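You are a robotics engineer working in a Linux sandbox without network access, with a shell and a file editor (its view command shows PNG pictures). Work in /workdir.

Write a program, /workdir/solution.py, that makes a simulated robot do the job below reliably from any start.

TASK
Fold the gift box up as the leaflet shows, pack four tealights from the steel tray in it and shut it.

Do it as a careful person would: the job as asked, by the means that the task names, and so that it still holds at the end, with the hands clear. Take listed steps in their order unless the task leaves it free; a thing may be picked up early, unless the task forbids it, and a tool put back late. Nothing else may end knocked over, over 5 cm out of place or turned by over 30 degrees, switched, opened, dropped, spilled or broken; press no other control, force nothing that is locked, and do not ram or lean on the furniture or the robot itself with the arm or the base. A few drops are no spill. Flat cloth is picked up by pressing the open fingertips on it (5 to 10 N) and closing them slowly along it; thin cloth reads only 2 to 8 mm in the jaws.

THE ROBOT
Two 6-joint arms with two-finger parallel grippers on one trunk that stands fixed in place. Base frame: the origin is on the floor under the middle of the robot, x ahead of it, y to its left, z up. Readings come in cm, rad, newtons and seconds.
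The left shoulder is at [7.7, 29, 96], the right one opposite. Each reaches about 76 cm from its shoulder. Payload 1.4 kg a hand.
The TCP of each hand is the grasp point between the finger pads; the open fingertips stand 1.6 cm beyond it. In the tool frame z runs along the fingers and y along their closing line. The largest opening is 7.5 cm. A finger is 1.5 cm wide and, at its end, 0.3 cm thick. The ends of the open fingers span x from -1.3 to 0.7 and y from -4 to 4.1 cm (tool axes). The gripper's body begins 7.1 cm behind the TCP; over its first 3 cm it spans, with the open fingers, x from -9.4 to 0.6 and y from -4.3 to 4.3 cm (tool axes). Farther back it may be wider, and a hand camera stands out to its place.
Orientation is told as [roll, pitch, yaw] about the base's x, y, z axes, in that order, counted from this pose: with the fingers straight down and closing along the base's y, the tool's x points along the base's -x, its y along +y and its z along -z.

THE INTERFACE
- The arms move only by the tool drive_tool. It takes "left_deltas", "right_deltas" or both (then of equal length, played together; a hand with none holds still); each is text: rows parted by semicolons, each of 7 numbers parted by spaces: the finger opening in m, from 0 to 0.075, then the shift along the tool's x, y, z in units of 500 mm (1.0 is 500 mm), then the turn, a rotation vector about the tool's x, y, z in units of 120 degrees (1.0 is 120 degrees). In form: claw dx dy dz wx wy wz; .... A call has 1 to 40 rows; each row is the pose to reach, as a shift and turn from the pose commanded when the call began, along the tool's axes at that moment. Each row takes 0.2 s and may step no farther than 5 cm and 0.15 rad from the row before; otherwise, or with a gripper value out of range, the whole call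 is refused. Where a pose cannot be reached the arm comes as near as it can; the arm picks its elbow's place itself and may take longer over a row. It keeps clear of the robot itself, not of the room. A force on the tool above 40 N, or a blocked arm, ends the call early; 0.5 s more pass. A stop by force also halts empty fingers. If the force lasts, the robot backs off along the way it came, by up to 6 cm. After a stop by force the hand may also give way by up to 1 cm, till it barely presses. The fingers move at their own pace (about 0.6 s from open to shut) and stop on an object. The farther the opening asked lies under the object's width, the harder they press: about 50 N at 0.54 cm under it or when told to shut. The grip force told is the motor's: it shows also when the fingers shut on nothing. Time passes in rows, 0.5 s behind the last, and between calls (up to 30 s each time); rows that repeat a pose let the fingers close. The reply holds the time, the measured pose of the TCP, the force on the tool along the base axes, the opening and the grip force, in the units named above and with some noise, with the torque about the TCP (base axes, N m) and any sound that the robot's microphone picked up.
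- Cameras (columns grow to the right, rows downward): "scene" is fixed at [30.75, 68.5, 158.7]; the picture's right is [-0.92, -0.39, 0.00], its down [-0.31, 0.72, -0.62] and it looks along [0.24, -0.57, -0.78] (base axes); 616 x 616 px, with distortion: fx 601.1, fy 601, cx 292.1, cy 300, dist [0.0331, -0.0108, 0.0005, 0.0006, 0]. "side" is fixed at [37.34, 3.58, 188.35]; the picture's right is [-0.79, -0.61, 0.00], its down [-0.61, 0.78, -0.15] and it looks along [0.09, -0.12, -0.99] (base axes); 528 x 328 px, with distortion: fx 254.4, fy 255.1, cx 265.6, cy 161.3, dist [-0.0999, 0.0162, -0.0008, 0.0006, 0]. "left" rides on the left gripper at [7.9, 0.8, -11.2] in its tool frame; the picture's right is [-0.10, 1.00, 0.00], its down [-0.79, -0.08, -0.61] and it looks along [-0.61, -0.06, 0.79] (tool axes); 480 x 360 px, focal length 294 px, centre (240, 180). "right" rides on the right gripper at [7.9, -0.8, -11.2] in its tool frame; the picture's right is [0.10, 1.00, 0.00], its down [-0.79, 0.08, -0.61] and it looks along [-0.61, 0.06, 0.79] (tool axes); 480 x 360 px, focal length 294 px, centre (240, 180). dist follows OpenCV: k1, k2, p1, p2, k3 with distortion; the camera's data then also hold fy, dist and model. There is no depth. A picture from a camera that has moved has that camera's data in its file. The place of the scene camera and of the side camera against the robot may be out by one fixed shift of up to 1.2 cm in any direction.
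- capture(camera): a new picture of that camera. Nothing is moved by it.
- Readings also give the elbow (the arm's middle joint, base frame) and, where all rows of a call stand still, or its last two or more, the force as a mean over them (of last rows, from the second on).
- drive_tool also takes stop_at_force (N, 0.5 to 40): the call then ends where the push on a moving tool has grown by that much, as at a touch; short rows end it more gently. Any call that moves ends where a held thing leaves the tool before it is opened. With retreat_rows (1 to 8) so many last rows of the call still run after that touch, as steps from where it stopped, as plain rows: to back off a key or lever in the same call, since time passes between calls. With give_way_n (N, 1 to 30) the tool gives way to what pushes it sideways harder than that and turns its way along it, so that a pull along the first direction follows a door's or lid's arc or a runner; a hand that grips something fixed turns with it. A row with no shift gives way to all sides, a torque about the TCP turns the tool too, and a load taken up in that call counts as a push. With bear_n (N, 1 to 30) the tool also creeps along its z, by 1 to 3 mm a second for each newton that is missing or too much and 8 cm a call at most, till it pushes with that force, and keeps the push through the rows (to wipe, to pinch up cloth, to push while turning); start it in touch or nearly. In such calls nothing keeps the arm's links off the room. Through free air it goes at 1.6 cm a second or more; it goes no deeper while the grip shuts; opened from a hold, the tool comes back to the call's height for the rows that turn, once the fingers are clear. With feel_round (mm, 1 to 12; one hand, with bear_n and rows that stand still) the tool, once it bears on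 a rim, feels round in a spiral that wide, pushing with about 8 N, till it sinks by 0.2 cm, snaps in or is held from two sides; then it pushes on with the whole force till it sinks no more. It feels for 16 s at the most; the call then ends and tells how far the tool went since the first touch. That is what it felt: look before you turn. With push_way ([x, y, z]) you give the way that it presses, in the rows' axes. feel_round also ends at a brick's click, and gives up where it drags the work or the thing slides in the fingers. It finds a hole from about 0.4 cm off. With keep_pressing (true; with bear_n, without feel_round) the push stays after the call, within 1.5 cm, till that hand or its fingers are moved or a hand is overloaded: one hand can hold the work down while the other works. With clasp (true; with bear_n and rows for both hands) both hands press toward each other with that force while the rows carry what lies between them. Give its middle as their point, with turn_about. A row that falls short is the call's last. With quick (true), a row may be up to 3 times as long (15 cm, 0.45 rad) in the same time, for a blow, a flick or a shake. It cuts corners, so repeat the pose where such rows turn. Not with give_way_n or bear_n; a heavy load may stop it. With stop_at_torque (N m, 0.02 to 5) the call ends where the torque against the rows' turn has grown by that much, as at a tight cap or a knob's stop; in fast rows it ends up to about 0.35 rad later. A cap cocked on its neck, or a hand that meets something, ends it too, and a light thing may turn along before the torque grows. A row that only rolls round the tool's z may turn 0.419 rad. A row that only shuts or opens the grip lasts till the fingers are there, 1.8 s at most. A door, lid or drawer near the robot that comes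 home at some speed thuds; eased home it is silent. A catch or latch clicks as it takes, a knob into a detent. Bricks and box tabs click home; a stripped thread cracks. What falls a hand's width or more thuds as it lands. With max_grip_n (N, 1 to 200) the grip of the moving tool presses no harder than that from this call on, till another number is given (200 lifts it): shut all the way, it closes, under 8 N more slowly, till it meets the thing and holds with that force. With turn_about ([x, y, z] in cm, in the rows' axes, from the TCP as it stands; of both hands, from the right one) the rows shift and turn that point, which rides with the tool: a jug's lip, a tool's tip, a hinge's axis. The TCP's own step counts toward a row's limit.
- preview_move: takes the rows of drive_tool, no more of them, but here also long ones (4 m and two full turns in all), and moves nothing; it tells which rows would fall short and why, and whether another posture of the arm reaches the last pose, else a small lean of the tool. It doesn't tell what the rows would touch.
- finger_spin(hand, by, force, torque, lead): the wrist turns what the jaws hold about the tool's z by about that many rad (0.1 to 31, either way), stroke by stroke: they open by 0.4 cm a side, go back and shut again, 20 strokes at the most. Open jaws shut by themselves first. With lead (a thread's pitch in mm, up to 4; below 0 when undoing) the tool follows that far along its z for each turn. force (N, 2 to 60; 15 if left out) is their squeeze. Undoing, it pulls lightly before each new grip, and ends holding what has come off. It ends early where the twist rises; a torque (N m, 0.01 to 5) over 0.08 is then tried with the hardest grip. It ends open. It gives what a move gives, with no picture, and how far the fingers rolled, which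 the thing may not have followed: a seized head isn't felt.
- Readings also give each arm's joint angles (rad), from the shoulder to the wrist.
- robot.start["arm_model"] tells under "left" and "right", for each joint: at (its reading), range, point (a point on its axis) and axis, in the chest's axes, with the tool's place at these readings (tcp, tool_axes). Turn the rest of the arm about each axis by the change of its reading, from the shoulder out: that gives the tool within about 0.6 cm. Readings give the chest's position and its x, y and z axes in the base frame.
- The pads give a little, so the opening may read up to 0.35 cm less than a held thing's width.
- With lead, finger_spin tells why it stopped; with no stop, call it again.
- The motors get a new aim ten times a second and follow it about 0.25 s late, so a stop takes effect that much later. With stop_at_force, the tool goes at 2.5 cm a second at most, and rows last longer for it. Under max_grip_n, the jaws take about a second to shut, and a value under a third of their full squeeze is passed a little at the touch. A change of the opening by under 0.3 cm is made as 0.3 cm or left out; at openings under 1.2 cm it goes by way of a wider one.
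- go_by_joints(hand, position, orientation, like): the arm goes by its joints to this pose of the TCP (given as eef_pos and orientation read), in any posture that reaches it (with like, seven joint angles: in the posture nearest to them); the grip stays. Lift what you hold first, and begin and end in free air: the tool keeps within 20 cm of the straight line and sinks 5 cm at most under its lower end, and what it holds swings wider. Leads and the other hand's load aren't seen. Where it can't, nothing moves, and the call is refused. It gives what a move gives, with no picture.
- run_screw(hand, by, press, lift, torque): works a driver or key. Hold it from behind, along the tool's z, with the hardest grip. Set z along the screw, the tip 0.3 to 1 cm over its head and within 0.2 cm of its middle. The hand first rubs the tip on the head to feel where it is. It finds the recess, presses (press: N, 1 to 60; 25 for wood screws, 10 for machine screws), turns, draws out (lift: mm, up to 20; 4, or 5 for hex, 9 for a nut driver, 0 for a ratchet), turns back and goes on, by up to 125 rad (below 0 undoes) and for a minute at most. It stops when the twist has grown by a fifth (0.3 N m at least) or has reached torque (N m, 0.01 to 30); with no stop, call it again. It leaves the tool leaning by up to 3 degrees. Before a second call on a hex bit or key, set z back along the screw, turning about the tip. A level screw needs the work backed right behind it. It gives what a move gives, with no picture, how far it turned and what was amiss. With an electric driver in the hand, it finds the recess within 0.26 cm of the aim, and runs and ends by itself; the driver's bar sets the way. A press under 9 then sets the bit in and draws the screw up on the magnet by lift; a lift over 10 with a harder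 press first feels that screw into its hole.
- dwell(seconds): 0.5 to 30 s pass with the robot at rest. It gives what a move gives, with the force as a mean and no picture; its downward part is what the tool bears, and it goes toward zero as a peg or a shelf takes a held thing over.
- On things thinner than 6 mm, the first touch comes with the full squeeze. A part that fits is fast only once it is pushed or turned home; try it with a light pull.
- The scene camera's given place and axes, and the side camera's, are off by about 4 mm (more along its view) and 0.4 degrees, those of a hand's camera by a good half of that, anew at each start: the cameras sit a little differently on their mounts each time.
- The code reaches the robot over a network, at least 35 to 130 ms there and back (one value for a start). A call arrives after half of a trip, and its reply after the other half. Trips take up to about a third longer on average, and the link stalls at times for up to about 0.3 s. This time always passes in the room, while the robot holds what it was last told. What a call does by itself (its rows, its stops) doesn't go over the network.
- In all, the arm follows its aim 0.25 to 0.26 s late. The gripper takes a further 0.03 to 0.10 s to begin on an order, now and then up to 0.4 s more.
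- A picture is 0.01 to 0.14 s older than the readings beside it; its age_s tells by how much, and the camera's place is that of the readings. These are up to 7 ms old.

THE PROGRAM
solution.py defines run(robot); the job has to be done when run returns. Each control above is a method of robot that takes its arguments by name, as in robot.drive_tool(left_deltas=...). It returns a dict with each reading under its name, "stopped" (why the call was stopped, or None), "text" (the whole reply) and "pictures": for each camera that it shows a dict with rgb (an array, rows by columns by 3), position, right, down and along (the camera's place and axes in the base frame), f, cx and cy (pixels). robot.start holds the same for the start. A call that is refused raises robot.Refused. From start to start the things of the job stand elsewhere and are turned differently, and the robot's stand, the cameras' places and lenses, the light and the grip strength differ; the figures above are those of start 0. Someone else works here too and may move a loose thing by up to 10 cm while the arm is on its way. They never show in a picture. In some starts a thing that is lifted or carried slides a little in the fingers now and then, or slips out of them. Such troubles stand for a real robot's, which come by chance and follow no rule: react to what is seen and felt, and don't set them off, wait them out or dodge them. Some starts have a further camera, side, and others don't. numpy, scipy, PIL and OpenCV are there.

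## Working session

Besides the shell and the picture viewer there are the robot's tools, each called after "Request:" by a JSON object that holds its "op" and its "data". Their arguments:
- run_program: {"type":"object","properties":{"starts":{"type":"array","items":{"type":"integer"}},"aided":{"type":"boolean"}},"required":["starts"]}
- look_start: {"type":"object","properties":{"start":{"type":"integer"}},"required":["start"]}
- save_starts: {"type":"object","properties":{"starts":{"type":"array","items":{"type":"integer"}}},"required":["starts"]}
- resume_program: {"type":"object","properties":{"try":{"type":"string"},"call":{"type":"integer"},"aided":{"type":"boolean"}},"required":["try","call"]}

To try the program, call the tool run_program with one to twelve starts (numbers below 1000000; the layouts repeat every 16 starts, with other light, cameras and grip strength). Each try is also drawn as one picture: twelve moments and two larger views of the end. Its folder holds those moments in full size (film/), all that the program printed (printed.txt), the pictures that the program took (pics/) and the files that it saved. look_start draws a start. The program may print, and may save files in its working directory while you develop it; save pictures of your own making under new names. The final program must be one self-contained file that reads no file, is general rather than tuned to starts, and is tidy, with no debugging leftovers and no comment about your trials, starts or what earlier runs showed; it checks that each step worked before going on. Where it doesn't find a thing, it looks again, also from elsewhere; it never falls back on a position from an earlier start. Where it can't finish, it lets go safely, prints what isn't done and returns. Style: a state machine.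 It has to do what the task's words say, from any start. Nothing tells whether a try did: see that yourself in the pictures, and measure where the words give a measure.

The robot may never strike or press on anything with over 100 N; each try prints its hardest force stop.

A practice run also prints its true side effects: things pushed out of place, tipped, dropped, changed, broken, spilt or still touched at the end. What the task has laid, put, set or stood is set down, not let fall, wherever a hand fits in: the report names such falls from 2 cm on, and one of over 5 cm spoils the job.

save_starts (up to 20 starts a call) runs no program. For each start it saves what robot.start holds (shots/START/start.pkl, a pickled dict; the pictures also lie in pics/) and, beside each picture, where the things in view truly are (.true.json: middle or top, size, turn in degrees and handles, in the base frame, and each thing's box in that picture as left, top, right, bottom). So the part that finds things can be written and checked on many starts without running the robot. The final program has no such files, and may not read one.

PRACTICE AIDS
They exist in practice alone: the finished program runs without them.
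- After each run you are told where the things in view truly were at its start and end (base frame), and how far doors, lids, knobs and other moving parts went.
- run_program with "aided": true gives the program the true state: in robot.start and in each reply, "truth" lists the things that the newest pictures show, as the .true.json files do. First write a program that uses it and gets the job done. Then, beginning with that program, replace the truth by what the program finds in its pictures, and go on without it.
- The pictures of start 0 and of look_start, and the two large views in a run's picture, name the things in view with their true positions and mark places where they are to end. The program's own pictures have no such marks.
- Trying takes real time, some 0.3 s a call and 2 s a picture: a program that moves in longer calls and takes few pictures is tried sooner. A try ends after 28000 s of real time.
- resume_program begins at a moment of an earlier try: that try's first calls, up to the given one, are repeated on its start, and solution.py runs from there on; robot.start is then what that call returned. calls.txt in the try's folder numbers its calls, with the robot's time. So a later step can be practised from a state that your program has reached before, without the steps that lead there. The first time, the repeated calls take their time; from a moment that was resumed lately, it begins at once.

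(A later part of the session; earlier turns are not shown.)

```bash
cd /workdir && for s in 14 5 2 12; do echo $s; grep -E "RES|tray|!!|TROUBLE|Trace" runs/067_start$s/log.txt | cut -c1-200; done; sed -n '8,20p;24,34p' runs/067_start14/trace.txt | cut -c1-130
```

```text
14
== move_tray_aside (call 7, t 3, real 9)
[11] tray 42.0 -10.8 -33 true ([41.9, -10.8], -33.0)
[14] tray 42.0 -10.8 -33 true ([41.9, -10.8], -33.0)
== move_tray_aside (call 23, t 25, real 32)
[26] tray 41.5 -39.9 0 true ([42.4, -39.3], 0.0)
RES side+ 0 90 left
RES [0.4, 0, 16]: g4.5 s0 foot 1.5 -0.17 trim -0.9
RES [0.4, 5, 16]: g6.5 s17 foot 1.5 -0.23 trim -0.9
RES [0.4, 0, 9]: g6.1 s18 foot 1.1 -0.23 trim -1.4
RES [0, 0, 16]: g6.3 s19 foot 1.4 -0.26 trim -1.1
RES [0, 5, 12]: g6.4 s18 foot 1.5 -0.17 trim -0.9
RES [0.7, 3, 12]: g6.4 s20 foot 1.4 -0.15 trim -1.2
RES [-0.3, 3, 9]: g6.0 s19 foot 1.3 -0.20 trim -1.2
RES [0.4, 0, 24]: g4.4 s17 foot 1.5 -0.24 trim -0.8
5
== move_tray_aside (call 7, t 3, real 9)
[11] tray 36.5 -14.3 21 true ([36.9, -13.6], -159.0)
[14] tray 36.0 -13.8 24 true ([36.9, -13.6], -159.0)
== move_tray_aside (call 24, t 25, real 30)
[27] tray 39.7 -41.1 0 true ([40.4, -40.4], -180.0)
RES side- 0 90 left
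RES [0.4, 0, 16]: g6.6 s18 foot 2.5 -0.31 trim 1.2
RES [0.4, 5, 16]: g6.0 s16 foot 2.5 -0.19 trim 1.4
RES [0.4, 0, 9]: g5.9 s16 foot 2.5 -0.22 trim 1.3
RES [0, 0, 16]: g6.3 s19 foot 2.3 -0.18 trim 1.3
RES [0, 5, 12]: g5.9 s4 foot 2.4 -0.23 trim 1.3
RES [0.7, 3, 12]: g4.4 s5 foot 2.4 -0.27 trim 1.2
RES [-0.3, 3, 9]: g5.6 s15 foot 2.6 -0.25 trim 1.2
RES [0.4, 0, 24]: g5.4 s6 foot 2.4 -0.12 trim 1.4
2
== move_tray_aside (call 7, t 3, real 9)
[11] tray 35.5 -32.7 -12 true ([35.5, -32.5], -104.0)
[14] tray 35.5 -32.2 -12 true ([35.5, -32.5], -104.0)
== move_tray_aside (call 23, t 22, real 26)
[26] tray 39.4 -39.5 0 true ([39.4, -38.9], -91.0)
RES side+ 0 90 left
RES [0.4, 0, 16]: g6.4 s17 foot 1.9 0.24 trim -0.1
RES [0.4, 5, 16]: g6.8 s18 foot 1.8 0.08 trim 0.2
RES [0.4, 0, 9]: g6.5 s18 foot 2.1 0.07 trim 0.2
RES [0, 0, 16]: g6.4 s19 foot 1.8 0.06 trim -0.3
RES [0, 5, 12]: g6.8 s22 foot 2.0 0.06 trim 0.3
RES [0.7, 3, 12]: g6.9 s23 foot 2.2 0.02 trim 0.4
RES [-0.3, 3, 9]: g6.7 s25 foot 2.2 0.04 trim 0.4
RES [0.4, 0, 24]: g4.5 s26 foot 1.9 0.03 trim 0.1
12
== move_tray_aside (call 7, t 3, real 9)
[11] tray 53.1 -12.1 30 true ([53.0, -12.0], 28.0)
[14] tray 53.1 -11.6 27 true ([53.0, -12.0], 28.0)
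== move_tray_aside (call 24, t 25, real 30)
[27] tray 45.0 -40.2 0 true ([44.9, -39.3], 0.0)
RES side+ 0 90 left
RES [0.4, 0, 16]: g3.5 s0 foot 1.2 -0.46 trim -1.4
RES [0.4, 5, 16]: g3.0 s0 foot 1.1 -0.39 trim -1.6
RES [0.4, 0, 9]: g3.9 s0 foot 1.1 -0.41 trim -1.5
RES [0, 0, 16]: g4.3 s0 foot 1.2 -0.40 trim -1.5
RES [0, 5, 12]: g4.4 s0 foot 1.2 -0.38 trim -1.6
RES [0.7, 3, 12]: g3.5 s0 foot 1.4 -0.36 trim -1.3
RES [-0.3, 3, 9]: g4.2 s0 foot 1.0 -0.38 trim -1.5
RES [0.4, 0, 24]: g4.2 s0 foot 1.2 -0.36 trim -1.5
[13] 11 slide_tray/approach r 4.1,51.9,15.5 err 0.1,-0.1,0.1 g0.0 N41 |  | 46.1 42.2 170
[15] 13 move_tray_aside/slide_tray r 3.1,49.7,3.5 err 0.2,0.4,0.1 g4.5 N0 |  | 46.1 42.2 170
[16] 14 slide_tray/settle r 2.6,49.1,3.4 err -0.2,-0.2,-0.0 g4.5 N0 |  | 46.1 42.2 170
[17] 15 slide_tray/settle r 2.8,49.3,3.4 err -0.0,0.1,0.0 g4.5 N0 |  | 46.1 42.2 170
[18] 16 move_tray_aside/slide_tray r 2.9,49.4,1.0 err 0.0,0.2,0.6 g4.4 N0 |  | 46.1 42.2 170
[19] 17 slide_tray/grip r 2.7,49.4,1.0 err -0.2,0.2,0.6 g0.2 N53 |  | 46.1 42.2 170
[20] 21 move_tray_aside/slide_tray r -1.2,82.2,0.6 err 0.1,-0.3,0.2 g0.2 N54 |  | 46.1 42.2 170
[21] 22 slide_tray/settle r -1.3,82.4,0.6 err 0.0,-0.1,0.2 g0.2 N54 |  | 46.1 42.2 170
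[22] 23 slide_tray/grip r -1.3,82.7,0.6 err -0.0,0.2,0.2 g3.5 N0 |  | 46.1 42.2 170
[23] 25 move_tray_aside/slide_tray r -2.0,82.3,10.7 err -0.7,-0.1,0.3 g3.5 N0 |  | 46.1 42.2 170
[24] 26 approach/swing go_by r -2.9,79.0,24.7 err -1.5,-3.5,14.3 g3.5 N0 |  | 46.1 42.2 170
[25] 27 locate_tray/approach r -2.3,78.9,24.5 err 0.1,-0.1,-0.1 g0.0 N37 |  | 46.1 42.2 170
[27] 29 park/swing go_by r 2.6,78.5,24.0 err 5.1,-0.5,-0.6 g0.0 N37 |  | 46.1 42.2 170
[33] 34 press_down/settle l 9.9,-0.1,1.3 err -0.1,-0.1,-0.1 g7.5 N0 |  | 46.1 42.2 170
[34] 36 pinch/press_down l 10.4,0.0,-0.2 err 0.4,0.0,-0.1 g7.5 N0 |  | 46.1 42.2 170
[35] 38 pinch l 10.0,0.1,-0.4 err 0.2,0.1,-0.1 g6.6 N13 |  | 46.0 42.3 170
[36] 41 pinch l 9.3,-0.0,0.0 err -0.5,-0.0,-0.4 g4.5 N0 |  | 45.8 42.4 171
[38] 44 pinch/release l 9.6,-0.0,8.6 err 0.4,-0.0,0.1 g7.5 N0 |  | 45.8 42.4 171
[40] 46 pinch/press_down l 10.4,0.3,1.5 err 0.4,0.3,0.1 g7.5 N0 |  | 45.8 42.4 171
[41] 46 press_down/settle l 9.7,-0.2,1.3 err -0.3,-0.2,-0.1 g7.5 N0 |  | 45.8 42.4 171
[42] 47 press_down/settle l 10.0,-0.0,1.4 err 0.0,-0.0,-0.0 g7.5 N0 |  | 45.8 42.4 171
[43] 49 pinch/press_down l 10.4,0.1,-0.3 err 0.5,0.1,-0.2 g7.5 N0 |  | 45.8 42.4 171
[44] 51 pinch l 9.8,0.3,-0.4 err 0.0,0.3,-0.0 g6.6 N14 |  | 45.8 42.4 171
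[45] 54 pinch l 9.6,0.3,0.2 err -0.3,0.3,-0.1 g6.5 N16 | s+=17 | 45.8 42.4 171
```

```bash
cd /workdir && wc -l src/*.py dev.py && cat src/f_folding.py
```

```text
  173 src/a_geometry.py
  122 src/b_box.py
  231 src/c_pictures.py
  243 src/d_belief.py
  297 src/e_arms.py
  395 src/f_folding.py
  228 src/g_packing.py
  244 src/h_job.py
  116 dev.py
 2049 total


# ---------------------------------------------------------------- deeds of the hands

PRESS = 22  # with which the inner finger holds the card down
NICK = {"share": 0.4, "in": 0, "grip": 16}


def side_of(hinge):
    return 1 if hinge.endswith("+") else -1


def raised(stop, height, speed=2.5):
    return Stop(shift(z=height) @ stop.tip, stop.gap, speed=speed)


def backed_off(stop, distance, speed=2.5):
    return Stop(stop.tip @ shift(z=-distance), stop.gap, speed=speed)


def clearance(spheres, others):
    distances = np.linalg.norm(spheres[0][:, None] - others[0], axis=2)
    return (distances - spheres[1][:, None] - others[1]).min()


class Hands(Body):
    """What the hands can do to the card, the tray and the tealights."""

    HOVER = (-1, 8.5)  # over a crease: clear of a standing wall, and near enough to see it well

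    def __init__(self, robot):
        super().__init__(robot)
        self.parked, self.holding = set(), set()
        self.work_place = self.tray = self.tray_home = None

    # -- getting about

    def look(self, hand):
        """Bring the belief up to date with the hand's camera. Returns the picture."""
        view = self.view(hand)
        if not self.belief.see(view):
            raise Lost("the box is not where it was")
        if self.work_place is not None and not self.box_is_at(self.work_place):
            raise Failed("the box has left its place")
        return view

    def box_is_at(self, place):
        distance, angle = apart(self.belief.box, place)
        return distance < 3.5 and np.degrees(angle) < 10

    def rise(self, hand):
        arm = self.arms[hand]
        tops = [apply(m, PANELS[name].corners)[:, 2].max() for name, m in self.belief.poses().items()]
        lack = max(self.belief.table + 11, max(tops) + 4) - arm.aimed_tip[2, 3]
        self.holding.discard(hand)
        if lack > 1:
            self.move(hand, Stop(arm.aimed_tip), Stop(shift(z=lack) @ arm.aimed_tip))

    def park(self, hand):
        if hand not in self.parked:
            self.rise(hand)
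            aside = 42 if hand == "left" else -35
            self.swing(hand, pose(attitude(0), (30, aside, self.belief.table + 24)))
            self.parked.add(hand)

    def approach(self, hand, tip, gap=None):
        """Bring a hand over its work; the other one makes way, unless it holds the box."""
        for other in set(HANDS) - {hand} - self.holding:
            self.park(other)
        self.rise(hand)
        self.parked.discard(hand)
        self.swing(hand, tip)
        if gap is not None:
            self.move(hand, Stop(tip, gap), max_grip_n=200)

    def let_go(self, hand):
        arm = self.arms[hand]
        if hand not in self.parked:
            arm.extra, arm.gap = np.zeros(6), arm.opening
            self.move(hand, Stop(arm.tip, min(7.5, arm.opening + 2), speed=1))
            self.rise(hand)

    # -- raising a panel with one hand

    def press_down(self, cut, foot, length, angle):
        """Set the inner finger on the card, at most `foot` inside the crease, and the outer one
        on the table beyond the panel's edge. Returns where the inner one has come to stand."""
        hand, cut.trim = cut.arm.hand, 0.0
        foot = min(foot, 6.7 - length * cos(angle))
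        self.move(hand, cut.stop((foot, length * sin(angle) + 1.5), 2, INNER, 7.5, speed=2))
        self.settle(hand)
        self.move(hand, cut.stop((foot, 0), 2, INNER, 7.5, speed=0.8),
                  cut.stop((foot, 0), 2, INNER, 7.5, (0, -18), 1, share=0))
        point, lean = cut.where(INNER)
        cut.trim = lean - 2
        return point

    def release(self, cut, foot, lean):
        """Open, so that the panel springs back, and draw the hand out."""
        arm = cut.arm
        arm.gap = arm.opening
        free = cut.stop(foot + (0, 0.3), max(lean, -15), INNER, 7, speed=1)
        ways = [cut.stop(foot, lean, INNER, arm.gap, (0, -10), 1), cut.stop(foot, lean, INNER, 7, (0, -8), 0.6),
                free, backed_off(free, 5)]
        cut.trim = 0.0
        self.move(arm.hand, *ways, cut.stop(self.HOVER, gap=7.5))

    def pinch(self, cut, length, angle, top=120, end=None):
        """The inner finger holds the card down; the outer one catches the panel's edge and lifts
        it, up to `top`, as the hand tilts. Closing then folds it on, to `end`.
        Returns whether the edge stayed on the finger."""
        hand, flat = cut.arm.hand, angle == 0
        foot = self.press_down(cut, 7 if end is None else 3.4, length, angle)
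        inside = foot[0]
        span, share, push = inside + length * cos(angle), NICK["share"] if flat else 0.9, (NICK["in"] * flat, -PRESS)
        catch = cut.stop(foot, 2, INNER, span, push, 1, span - 2, share)
        self.move(hand, cut.stop(foot, 2, INNER, 7.5, push, 1, share=share), *[catch] * 5,
                  max_grip_n=NICK["grip"] if flat else 15)
        if cut.arm.opening < span - 1.3:
            self.release(cut, foot, 2)
            return False
        if flat:
            inside = cut.arm.opening - length
        way, overlap = [], length * sin(angle)
        for fold in np.arange(angle, top, 5):
            edge = np.array([inside + length * cos(fold), length * sin(fold)])
            chord = np.linalg.norm(edge)
            tilt = (azimuth(edge) - np.degrees(np.arcsin(overlap / chord))
                    - 2 * max(0, 1 - (fold - angle) / 30))
            if tilt > (36 if end is None or end > 120 else 25):
                break
            way.append((tilt, np.sqrt(chord ** 2 - overlap ** 2)))
            if fold - tilt > 65:
                break
        (tilt, gap), least = way[-1], 0.0
        if end is not None:
            least = max(1.2, inside * cos(tilt) + length * cos(end - tilt))
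            way += [(tilt, g) for g in np.linspace(gap, least + CARD, 7)[1:]]
        stops = [cut.stop(foot, -t, INNER, g, push, 0.6, max(g - 2, least)) for t, g in way]
        for i in range(0, len(stops), 10 if flat else 5):
            self.move(hand, *stops[i:i + (10 if flat else 5)])
        kept = cut.arm.opening > way[-1][1] - 1.2
        self.release(cut, foot, -tilt)
        return kept

    def flatten(self, cut, length, angle, least, seconds):
        """Lay a standing panel over on the card, so that it springs back to about upright."""
        hand = cut.arm.hand
        foot = self.press_down(cut, 4.6, length, angle)
        start = foot[0] + length * cos(angle - 5)
        stops = [cut.stop(foot, -tilt, INNER, gap, (push, -PRESS), 0.6) for tilt, gap, push in zip(
            (5, 17, 28, 28, 28), np.linspace(start, least, 5), (0, 0, 1, 3, 4))]
        self.move(hand, cut.stop(foot, 0, INNER, 7.5, (0, -PRESS), 1), *stops[:3], max_grip_n=25)
        self.move(hand, *stops[3:])
        self.wait(seconds)
        self.release(cut, foot, -28)

    def fold_up(self, cut, length, enough, seconds=None):
        """Pinch a panel, round after round, until it stays at `enough`. Card springs back, so
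        the last round lays it over for some `seconds`; without that the crease keeps its spring."""
        hand, hinge, belief, least = cut.arm.hand, cut.hinge, self.belief, 1.5
        self.approach(hand, cut.stop((-1, 14)).tip)
        self.look(hand)
        self.move(hand, cut.stop(self.HOVER, gap=7.5))
        for _ in range(10):
            self.look(hand)
            angle = belief.angles[hinge]
            if angle >= enough:
                return
            belief.loosen(2, *[name for name in HINGES if PANELS[name].parent == hinge])
            if angle < 7:
                belief.expect_fold(hinge, 14)
                if not self.pinch(cut, length, 0, top=42):
                    belief.guesses.insert(0, {hinge: angle})
            elif angle < 22:
                belief.expect_fold(hinge, 30, angle)
                self.pinch(cut, length, angle)
            elif seconds is None:
                belief.expect_fold(hinge, 50, angle)
                self.pinch(cut, length, angle, end=100)
            elif angle < 52:
                belief.expect_fold(hinge, 68, angle)
                self.pinch(cut, length, angle, end=140)
            else:
                belief.expect_fold(hinge, 87, angle)
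                self.flatten(cut, length, angle, least, seconds)
                least, seconds = 1.2, seconds + 3
        raise Failed(f"the {hinge} does not stay up")

    def right_wall(self, hand, hinge):
        """Push a side wall that has sagged outward back past the upright."""
        cut = Section(self.arms[hand], hinge, -2, [(2, 0)])
        edge = -WALL * cos(min(90, self.belief.angles[hinge]))

        def stop(x, z, speed=2.5):
            return cut.stop((x, z), 0, OUTER, 4, speed=speed)

        self.approach(hand, stop(edge - 1.5, 11).tip, 4)
        self.belief.expect_fold(hinge, 85)
        self.move(hand, stop(edge - 1.5, 7), stop(edge - 1.5, 3.2), stop(edge - 0.5, 3.2))
        self.trace(hand, [stop(-0.2, 3.2, 1)], [stop(0.5, 3.2, 1)])
        self.wait(5)
        self.move(hand, stop(-1.7, 3.2, 1), stop(-1.7, 10))
        self.look(hand)

    # -- moving and holding the box

    def carry(self, goal):
        """Take the box by a standing side wall and slide it to a place."""
        belief = self.belief

        def cost(cut):
            there = goal @ inverse(belief.box) @ cut.stop((0, 1.8)).tip
            return cut.awkwardness + cut.arm.awkwardness(there) + 0.05 * abs(cut.along - 2)

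        cut = min((Section(arm, hinge, along, [(0, 0)]) for arm in self.arms.values()
                   for hinge in ("side+", "side-") if belief.angles[hinge] > 60
                   for along in (-4, 0, 4)), key=cost)
        hand, arm = cut.arm.hand, cut.arm
        self.approach(hand, cut.stop((0, 10)).tip, 4)
        self.look(hand)
        lean = 90 - belief.angles[cut.hinge]
        point = on_panels([90 - lean], [1.7], 0)
        grasp = cut.stop(point, lean, gap=4, speed=1.5)
        self.move(hand, raised(grasp, 7), backed_off(grasp, 4), grasp)
        self.settle(hand)
        self.grip(hand, 0, 40)
        if arm.opening > 0.8:
            raise Failed("the side wall is not between the fingers")
        held, end = inverse(arm.tip) @ belief.box, Stop(goal @ inverse(belief.box) @ grasp.tip, 0)
        try:
            self.move(hand, raised(Stop(grasp.tip), 0.3), raised(end, 0.3, 1.5), end, through=False)
            self.settle(hand)
        finally:
            belief.expect_box(arm.tip @ held, 1.0, 4)
            belief.loosen(3, cut.hinge)
        self.move(hand, Stop(end.tip, 4), Stop(end.tip, 4), raised(Stop(end.tip), 9))
        self.look(hand)

    def hold_floor(self, hand, busy):
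        """Press the floor down with shut fingers, leaning away from the other hand's `busy` poses."""
        arm, belief = self.arms[hand], self.belief
        other = next(a for a in self.arms.values() if a is not arm)
        taken = [np.concatenate(part) for part in zip(
            *[arm_spheres(other.chain, other.posture(tip)[0]) for tip in busy])]
        card = np.vstack([apply(m, PANELS[name].samples) for name, m in belief.poses().items()])
        card = card[card[:, 2] > belief.table + 1]
        choices = []
        for x, roll, toward, lean in product((-3, 0, 3), (-90, -45, 0, 45, 90), range(-60, 61, 30), (20, 35)):
            point = apply(belief.box, (x, 6, 0.2))
            tip = pose(attitude(arm.bearing(point) + roll, lean, toward - roll), point)
            q, shortfall = arm.posture(tip)
            centres, radii = arm_spheres(arm.chain, q)
            room = min(clearance((centres[1:], radii[1:]), (card, 0)),
                       (centres[3:, 2] - radii[3:]).min() - belief.table)
            choices.append((min(clearance((centres, radii), taken), 4) + 2 * min(room, 1.5)
                            - 5 * shortfall - 0.02 * lean - 0.005 * abs(roll), inverse(belief.box) @ tip))
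        grasp = max(choices, key=lambda choice: choice[0])[1]
        self.approach(hand, shift(z=11) @ belief.box @ grasp, 0)
        self.look(hand)
        tip = belief.box @ grasp
        self.move(hand, Stop(shift(z=8) @ tip), Stop(shift(z=2) @ tip), Stop(tip, speed=1),
                  Stop(tip, force=(0, 0, -22)))
        self.holding.add(hand)

    def hold_front(self, hand):
        """Take the rolled front wall between the fingers."""
        cut = Section(self.arms[hand], "front")
        self.approach(hand, cut.stop((0.33, 10)).tip, 4)
        self.look(hand)
        self.move(hand, cut.stop((0.33, 8), gap=4), cut.stop((0.33, 1.5), gap=4))
        self.settle(hand)
        grasp = cut.stop((0.33, 1.5))
        self.move(hand, grasp, grasp, cut.stop((0.33, 1.5), force=(0, -5)), max_grip_n=30)
        self.belief.expect_shift(0.3, 1.5)
        self.holding.add(hand)

    # -- the ears

    def ear_stop(self, arm, hinge, fold, off=0.0):
        """A fingertip low on an ear's outer face, where the side wall bears the push best."""
        belief, side, end = self.belief, side_of(hinge), -1 if "front" in hinge else 1
        ear = panel_poses(belief.box, {**belief.angles, hinge: fold})[hinge]
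        length = np.ptp(PANELS[hinge].corners[:, 1])
        point = apply(ear, (side * (HALF_WIDTH + 1), end * (EAR_CREASE + 0.7 * length), -off))
        point[2] = belief.table + 1.2
        outward, away, bearing = azimuth(-ear[:3, 2]), azimuth(end * belief.box[:3, 1]), arm.bearing(point)
        wanted = wrap(away - bearing) + (wrap(outward - away) if fold > 90 else 0)
        yaw = bearing + np.clip(wanted, -108, 108)
        lean = np.interp(fold, (110, 135), (0, 22)) * sin(min(90, 1.5 * abs(bearing + wanted - yaw)))
        gap = np.interp(fold, (100, 120), (4, 0))
        finger = np.sign(side * belief.box[:3, 0] @ attitude(away)[:, 1])
        return Stop(pose(attitude(yaw, lean, outward + 180 - yaw), point) @ shift(-0.7, -finger * gap / 2),
                    gap, speed=1.5)

    def fold_ear(self, hand, hinge, enough):
        """Sweep an ear inward, far past its place, until it stays at `enough`."""
        arm, belief = self.arms[hand], self.belief

        def stop(fold, off=0.0):
            return self.ear_stop(arm, hinge, fold, off)

        self.approach(hand, raised(stop(belief.angles[hinge], 1.5), 10).tip, 4)
        self.look(hand)
        for end in (155, 162, 166):
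            angle = belief.angles[hinge]
            if angle >= enough:
                return
            belief.expect_fold(hinge, 80, angle)
            belief.loosen(6, PANELS[hinge].parent)
            self.move(hand, raised(stop(angle, 1.5), 8), raised(stop(angle, 1.5), 5), stop(angle, 1.5))
            self.settle(hand)
            folds = [fold for fold in (15, 40, 65, 90, 112, 134, end) if fold > angle + 5]
            self.trace(hand, *[[stop(fold - 10), stop(fold)] for fold in folds], [stop(end)])
            self.wait(2)
            self.move(hand, stop(end - 20), stop(115), stop(95), raised(stop(95), 9))
            self.look(hand)
        if belief.angles[hinge] < enough:
            raise Failed(f"the {hinge} does not stay in")

    # -- the double front wall

    # Pairs of the front wall's angle and the roll over its rim, as the three creases share them
    # when the inner wall is pushed near its end.
    ROLL_WAY = ((15, 10), (30, 14), (46, 20), (62, 28), (74, 38), (78, 55), (79, 75), (81, 95),
                (83, 113), (85, 130))

    def front_angles(self):
        angles = self.belief.angles
        return angles["front"], angles["rim"] + angles["inner"]

    def expect_front(self, *pairs):
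        self.belief.guesses = [{"front": front, "rim": 0.5 * roll, "inner": 0.5 * roll} for front, roll in pairs]
        self.belief.loosen(5, "front ear+", "front ear-", "side+", "side-")
        self.belief.expect_shift(0.4, 1.5)

    def sweep_stop(self, cut, front, roll):
        lean = np.interp(front + roll, (150, 200), (55, 30))
        return cut.stop(on_inner_wall(front, roll, 3.5), lean, OUTER, 7.5, 1.5 * heading(front + roll + 90), 1.5)

    def sweep_front(self, hand):
        """Kink the inner wall's end up, slide a finger under it and sweep the whole front up and over."""
        arm = self.arms[hand]
        cut = Section(arm, "rim")
        self.approach(hand, cut.stop((-1, 11)).tip, 7.5)
        self.look(hand)
        if sum(self.front_angles()) < 10:
            self.expect_front((0, 5))
            if not any(self.pinch(cut, RIM + INNER_WALL, 0, top=47) for _ in range(3)):
                raise Failed("the inner wall's edge slips off the finger")
            self.look(hand)
        cut.hinge = "front"

        def under(x, z, force=(0, 0), speed=1.0):
            return cut.stop((x, z), 55, OUTER, 7.5, force, speed)

        self.expect_front((47, 50), (47, 15), (0, 5), (25, 25), (70, 60), (55, 85))
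        self.move(hand, under(-12.5, 5, speed=3), under(-11.5, 1.2, speed=1.5))
        self.settle(hand)
        self.move(hand, under(-11.5, 0.25, (0, -4)))
        self.trace(hand, [under(-9.5, 0.25, (2, -4))], [under(-8.4, 0.25, (2, -4))], limit=3)
        self.trace(hand, *[[self.sweep_stop(cut, *pair)] for pair in self.ROLL_WAY[:-1]], limit=5)
        self.wait(3)
        self.move(hand, cut.stop(on_inner_wall(75, 75, 3.5), 45, OUTER, 7.5, speed=1.5),
                  cut.stop(on_inner_wall(55, 50, 3.5, 2), 45, OUTER, 7.5), cut.stop((-5, 14), gap=7.5))
        self.look(hand)

    def tuck_front(self, hand):
        """Roll the inner wall down with one finger while the other backs the front wall,
        then squeeze the two walls together at their feet, so that the tabs take."""
        cut = Section(self.arms[hand], "front")
        self.approach(hand, cut.stop((-5, 14)).tip, 5)
        self.look(hand)
        start = self.front_angles()

        def astride(front, roll, off=0.2, push=2.0):
            lean = np.interp(roll, (55, 80, 97, 113, 130), (50, 40, 30, 20, 12))
            point, outward = on_inner_wall(front, roll, 3.6, off), heading(front - 90)
            gap = ((point - [0, CARD / 2]) @ outward - CARD / 2) / (outward @ [cos(lean), sin(lean)])
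            gap = np.clip(gap, 4.5 if roll < 95 else 3.3, 7.5)
            return cut.stop(point, lean, INNER, gap, push * heading(min(front + roll + 100, 265)), 1 if push else 2)

        def at_foot(z, gap, force, lean=0, x=-0.1):
            return cut.stop((x, z), lean, OUTER, gap, force, 1)

        self.expect_front((90, 180), (53, 86), (70, 60), (50, 50), (70, 115), start)
        self.move(hand, astride(*start, 3, 0), astride(*start, 1, 0))
        self.settle(hand)
        self.trace(hand, *[[astride(*pair)] for pair in self.ROLL_WAY if pair[1] > min(start[1] + 5, 110)],
                   *[[at_foot(z, 3.3, (0, -2), 5, -0.3)] for z in (1.8, 0.9, 0.3, 0.2)], limit=6.5)
        for gap in (2.4, 1.8, 1.2, 0):
            self.move(hand, *[at_foot(0.35, gap, (1, -1))] * 2)
        self.trace(hand, *[[at_foot(0.35, 0, (2, 0), x=0.4)]] * 2, limit=6)
        self.move(hand, cut.stop((0.4, 1), gap=3, speed=1.5), cut.stop((0.4, 11), gap=3))
        self.look(hand)
```

```bash
cd /workdir && cat src/e_arms.py
```

```text
# ---------------------------------------------------------------- moving the arms

STIFFNESS = np.array([80, 80, 80, 12, 10, 10.0])  # of the joints, N m per rad
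DEAD_BAND = np.array([0.007, 0.024, 0.0165, 0.021, 0.021, 0.015])  # from their friction, rad
SAG = np.array([0, 0.0045, 0.002, 0, 0, 0])  # under the arm's weight, rad
WRIST = (-4.4, 0, -18.3)  # seen from the fingertips
RIGHT_LIMIT = -38.5  # for the wrist: a wall with a shelf may stand on that side


class Stop:
    """A place on a hand's way: the tip's pose, the opening, and the force to push with
    at a point that lies `aside` along the fingers' closing line."""

    def __init__(self, tip, gap=None, force=(0, 0, 0), speed=2.5, aside=0.0):
        self.tip, self.gap, self.speed = tip, gap, speed
        self.force = np.r_[force, np.cross(aside * tip[:3, 1], force)]


class Arm:
    """Turns ways of the true fingertips into commands that allow for the joints' offsets,
    friction and softness."""

    def __init__(self, hand, chain, belief, reply):
        self.hand, self.chain, self.belief = hand, chain, belief
        self.read(reply)
        self.restart()

    def restart(self):
        self.command = self.chain.tip(self.joints)
        self.aim, self.lead = self.joints.copy(), np.zeros(6)
        self.gap, self.force, self.extra = self.opening, np.zeros(6), np.zeros(6)

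    def read(self, reply):
        self.joints = np.array(reply[self.hand + "_joint angles"])[JOINTS]
        self.opening = reply[self.hand + "_finger_gap"]
        self.squeeze = reply[self.hand + "_grip_force"]

    @property
    def tip(self):
        return self.chain.tip(self.joints + self.belief.offsets(self.hand))

    @property
    def aimed_tip(self):
        return self.chain.tip(self.aim + self.belief.offsets(self.hand))

    def solve(self, tip, near=None):
        """The joint readings at which the true fingertips stand at a pose."""
        offsets = self.belief.offsets(self.hand)
        low, high = self.chain.limits.T + offsets + [[0.06], [-0.06]]
        low[2], high[3] = 0.7 + offsets[2], 1.42 + offsets[3]
        start = self.chain.guess(tip) if near is None else near + offsets
        return self.chain.solve(tip, start, low, high) - offsets

    def posture(self, tip):
        """The true joint angles for a pose, and how far short of it they fall."""
        q = self.solve(tip) + self.belief.offsets(self.hand)
        distance, angle = apart(tip, self.chain.tip(q))
        return q, distance + 10 * angle

    def bearing(self, point):
        return azimuth(point - self.chain.points[0])

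    def radius(self, point):
        return np.linalg.norm((point - self.chain.points[0])[:2])

    def awkwardness(self, *tips):
        total = 0
        for tip in tips:
            q, shortfall = self.posture(tip)
            total += (shortfall + 0.3 * abs(q[5]) + 0.004 * (self.radius(tip[:3, 3]) - 36) ** 2
                      + max(0, RIGHT_LIMIT - apply(tip, WRIST)[1]))
        return total

    def reaching(self, point, lean, offset=shift()):
        """A pose at a point, with the camera toward the shoulder as far as the wrist has room."""
        for turn in range(0, 81, 10):
            tip = pose(attitude(self.bearing(point) - turn, lean), point) @ offset
            if apply(tip, WRIST)[1] > RIGHT_LIMIT:
                break
        return tip

    def viewpoint(self, point, distance):
        """A pose from which the hand's camera sees a point well clear of the fingers."""
        return self.reaching(point, np.clip(3 * (self.radius(point) - 42), 0, 35),
                             shift(distance * sin(23) - 7.9, 0, 12.8 - distance * cos(23)))

    def steps(self, stops):
        """Joint aims, openings and forces, one for each row."""
        tip, q, gap, force, steps = self.aimed_tip, self.aim, self.gap, self.force, []
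        for stop in stops:
            end_gap = gap if stop.gap is None else stop.gap
            distance, angle = apart(tip, stop.tip)
            count = int(np.ceil(max(distance / stop.speed, angle / min(0.13, 0.1 * stop.speed),
                                    abs(end_gap - gap) / 2.5,
                                    np.linalg.norm(stop.force[:3] - force[:3]) / 4, 0.1) - 0.05))
            for i in range(1, count + 1):
                share = i / count
                q = self.solve(between(tip, stop.tip, share), q)
                steps.append((q, gap + share * (end_gap - gap), force + share * (stop.force - force)))
            tip, gap, force = stop.tip, end_gap, stop.force
        return steps

    def command_for(self, q, lead, force):
        torque = self.chain.jacobian(q).T @ (force + self.extra) / 100
        low, high = self.chain.limits.T + [[0.005], [-0.005]]
        return self.chain.tip(np.clip(q + lead - SAG + torque / STIFFNESS, low, high))

    def commands(self, steps):
        """Lead each joint by its dead band in the way that it has to go."""
        rows, lack = [], (self.aim - self.joints) * (not self.force.any())
        for q, gap, force in steps:
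            rate = np.clip((q - self.aim + lack) / 0.003, -1, 1)
            self.lead = rate * DEAD_BAND + (1 - np.abs(rate)) * self.lead * 0.7
            lack = 0.6 * lack
            self.aim, self.gap, self.force = q, gap, force
            rows.append((self.command_for(q, self.lead, force), gap))
        return rows

    def text_for(self, rows):
        """The rows (tip pose, opening) as drive_tool takes them."""
        origin, lines = TIP @ inverse(self.command), []
        for self.command, gap in rows:
            delta = origin @ self.command @ inverse(TIP)
            numbers = np.r_[np.clip(gap, 0, 7.5) / 100, delta[:3, 3] / 50,
                            rotation_vector(delta[:3, :3]) / np.radians(120)]
            lines.append(" ".join(f"{n:.6f}" for n in numbers))
        return "; ".join(lines)

    def insist(self, limit):
        """Push harder from now on, by what would take up the tip's lag."""
        jacobian = self.chain.jacobian(self.joints)[:3]
        softness = jacobian / STIFFNESS @ jacobian.T / 100
        extra = self.extra[:3] + 0.5 * np.linalg.solve(softness, (self.aimed_tip - self.tip)[:3, 3])
        self.extra[:3] = extra * limit / max(limit, np.linalg.norm(extra))

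    def correction(self):
        """A row that takes up what the joints still lack of their aims."""
        lack = self.aim - self.joints
        onward = np.sign(lack) * np.maximum(np.sign(lack) * self.lead + np.abs(lack), DEAD_BAND)
        self.lead = np.where(np.abs(lack) > 0.003, np.clip(onward, -2 * DEAD_BAND, 2 * DEAD_BAND),
                             0.5 * self.lead)
        return [(self.command_for(self.aim, self.lead, self.force), self.gap)]


class Stopped(Failed):
    """A move that the robot cut short."""


class Body:
    """The robot: both arms and the cameras."""

    def __init__(self, robot):
        self.robot = robot
        start = robot.start
        chest = pose(np.array(start["chest axes"]).T, start["chest position"])
        chains = {hand: Chain(start["arm_model"][hand], chest) for hand in HANDS}
        self.belief = Belief(chains)
        self.arms = {hand: Arm(hand, chains[hand], self.belief, start) for hand in HANDS}
        self.fixed_cameras = [name for name in start["pictures"] if name not in HANDS]

    def call(self, control, **arguments):
        reply = getattr(self.robot, control)(**arguments)
        if "left_joint angles" in reply:
            for arm in self.arms.values():
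                arm.read(reply)
        return reply

    def view(self, name):
        picture = self.call("capture", camera=name)["pictures"][name]
        return View(name, picture, {hand: arm.joints for hand, arm in self.arms.items()},
                    {hand: arm.opening for hand, arm in self.arms.items()})

    def wait(self, seconds):
        self.call("dwell", seconds=seconds)

    def play(self, rows, through=True, **options):
        """Send rows (tip pose, opening) for one hand or both, split where they step too far."""
        length = max(len(r) for r in rows.values())
        rows = {hand: r + r[-1:] * (length - len(r)) for hand, r in rows.items()}
        last = {hand: self.arms[hand].command for hand in rows}
        fine = {hand: [] for hand in rows}
        to_tcp = inverse(TIP)
        for i in range(length):
            spans = [apart(last[hand] @ to_tcp, rows[hand][i][0] @ to_tcp) for hand in rows]
            parts = int(max(max(d / 4.7, a / 0.147) for d, a in spans)) + 1
            for hand in rows:
                tip, gap = rows[hand][i]
                fine[hand] += [(between(last[hand], tip, (k + 1) / parts), gap) for k in range(parts)]
                last[hand] = tip
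        done, count = 0, len(next(iter(fine.values())))
        while done < count:
            reply = self.call("drive_tool", **options, **{
                hand + "_deltas": self.arms[hand].text_for(fine[hand][done:done + 40])
                for hand in fine})
            stop = reply["stopped"] or ("out of reach" if "short by" in reply["text"] else "")
            if through and "held thing left" in stop:
                done += int(re.search(r"row (\d+)", stop)[1])
                for hand in fine:
                    self.arms[hand].command = self.arms[hand].chain.tip(self.arms[hand].joints)
                    fine[hand] = fine[hand][min(done, count - 1):]
                return self.play(fine, through, **options)
            if stop:
                for hand in fine:
                    self.arms[hand].restart()
                raise Stopped(stop)
            done += 40

    def move(self, hand, *stops, **options):
        self.move_both({hand: stops}, **options)

    def move_both(self, ways, **options):
        self.play({hand: self.arms[hand].commands(self.arms[hand].steps(stops))
                   for hand, stops in ways.items()}, **options)

    def trace(self, hand, *ways, limit=4):
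        """Go along one list of stops after the other, pushing harder where the hand lags."""
        arm = self.arms[hand]
        for stops in ways:
            self.move(hand, *stops)
            arm.insist(limit)
        arm.extra = np.zeros(6)

    def grip(self, hand, gap, force=200):
        """Move the fingers alone, and wait until they are there."""
        arm = self.arms[hand]
        arm.gap = gap
        self.play({hand: [(arm.command, gap)]}, max_grip_n=force)

    def settle(self, hand, tolerance=0.25, tries=2):
        """Bring a hand that is in free air to where it was sent."""
        arm = self.arms[hand]
        for _ in range(tries):
            if apart(arm.tip, arm.aimed_tip)[0] < tolerance:
                break
            self.play({hand: arm.correction()})

    def swing(self, hand, tip):
        """Go by the joints; this also makes the robot's own aim known again."""
        arm = self.arms[hand]
        q = arm.solve(tip)
        command = arm.chain.tip(q)
        tcp = command @ inverse(TIP)
        angles = Rotation.from_matrix(tcp[:3, :3] @ FINGERS_DOWN).as_euler("xyz")
        reply = self.call("go_by_joints", hand=hand, position=tcp[:3, 3].tolist(),
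                          orientation=angles.tolist(), like=np.insert(q, 2, 0).tolist())
        if reply["stopped"]:
            arm.restart()
            raise Stopped(reply["stopped"])
        arm.command, arm.aim = command, q
        arm.lead, arm.force, arm.extra = np.zeros((3, 6))


OUTER, MIDDLE, INNER = -1, 0, 1  # of the two fingers, across a crease


class Section:
    """A hand that works in the upright plane across a crease, its fingers closing in that plane:
    x runs inward from the crease, z up from the table."""

    def __init__(self, arm, hinge, along=0.0, samples=((0, 0), (0, -35))):
        """`samples` are pairs of x and lean that the hand will have to reach."""
        self.arm, self.hinge, self.along, self.trim = arm, hinge, along, 0.0
        costs = {}
        for self.yaw in (90, -90):
            costs[self.yaw] = arm.awkwardness(*[self.stop((x, 1), lean).tip for x, lean in samples])
        self.yaw = min(costs, key=costs.get)
        self.awkwardness = costs[self.yaw]

    @property
    def frame(self):
        panel = PANELS[self.hinge]
        inward = np.cross(panel.axis, [0, 0, 1])
        origin = panel.pivot * [1, 1, 0] + np.abs(panel.axis) * self.along
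        return self.arm.belief.box @ pose(rz(azimuth(inward)), origin)

    @property
    def sense(self):
        return -np.sign(self.yaw)

    def stop(self, point, lean=0.0, finger=MIDDLE, gap=0.0, force=(0, 0), speed=2.5,
             opening=None, share=1.0):
        """One finger at a point, the hand leaning outward. `opening` is asked for instead of
        `gap` to squeeze; with a `share` under 1 the other finger bears part of the force."""
        x, z = np.asarray(point) - finger * gap / 2 * np.array([cos(lean), sin(lean)])
        frame = self.frame
        tip = frame @ pose(ry(-lean - self.trim) @ attitude(self.yaw), (x, 0, z))
        return Stop(tip, gap if opening is None else opening, frame[:3, :3] @ [force[0], 0, force[1]],
                    speed, finger * self.sense * share * gap / 2)

    def where(self, finger):
        """Where a finger has got to, and how the hand leans."""
        tip = inverse(self.frame) @ self.arm.tip
        across = self.sense * tip[:3, 1]
        point = tip[:3, 3] + finger * across * self.arm.opening / 2
        return point[[0, 2]], np.degrees(np.arcsin(across[2]))
```

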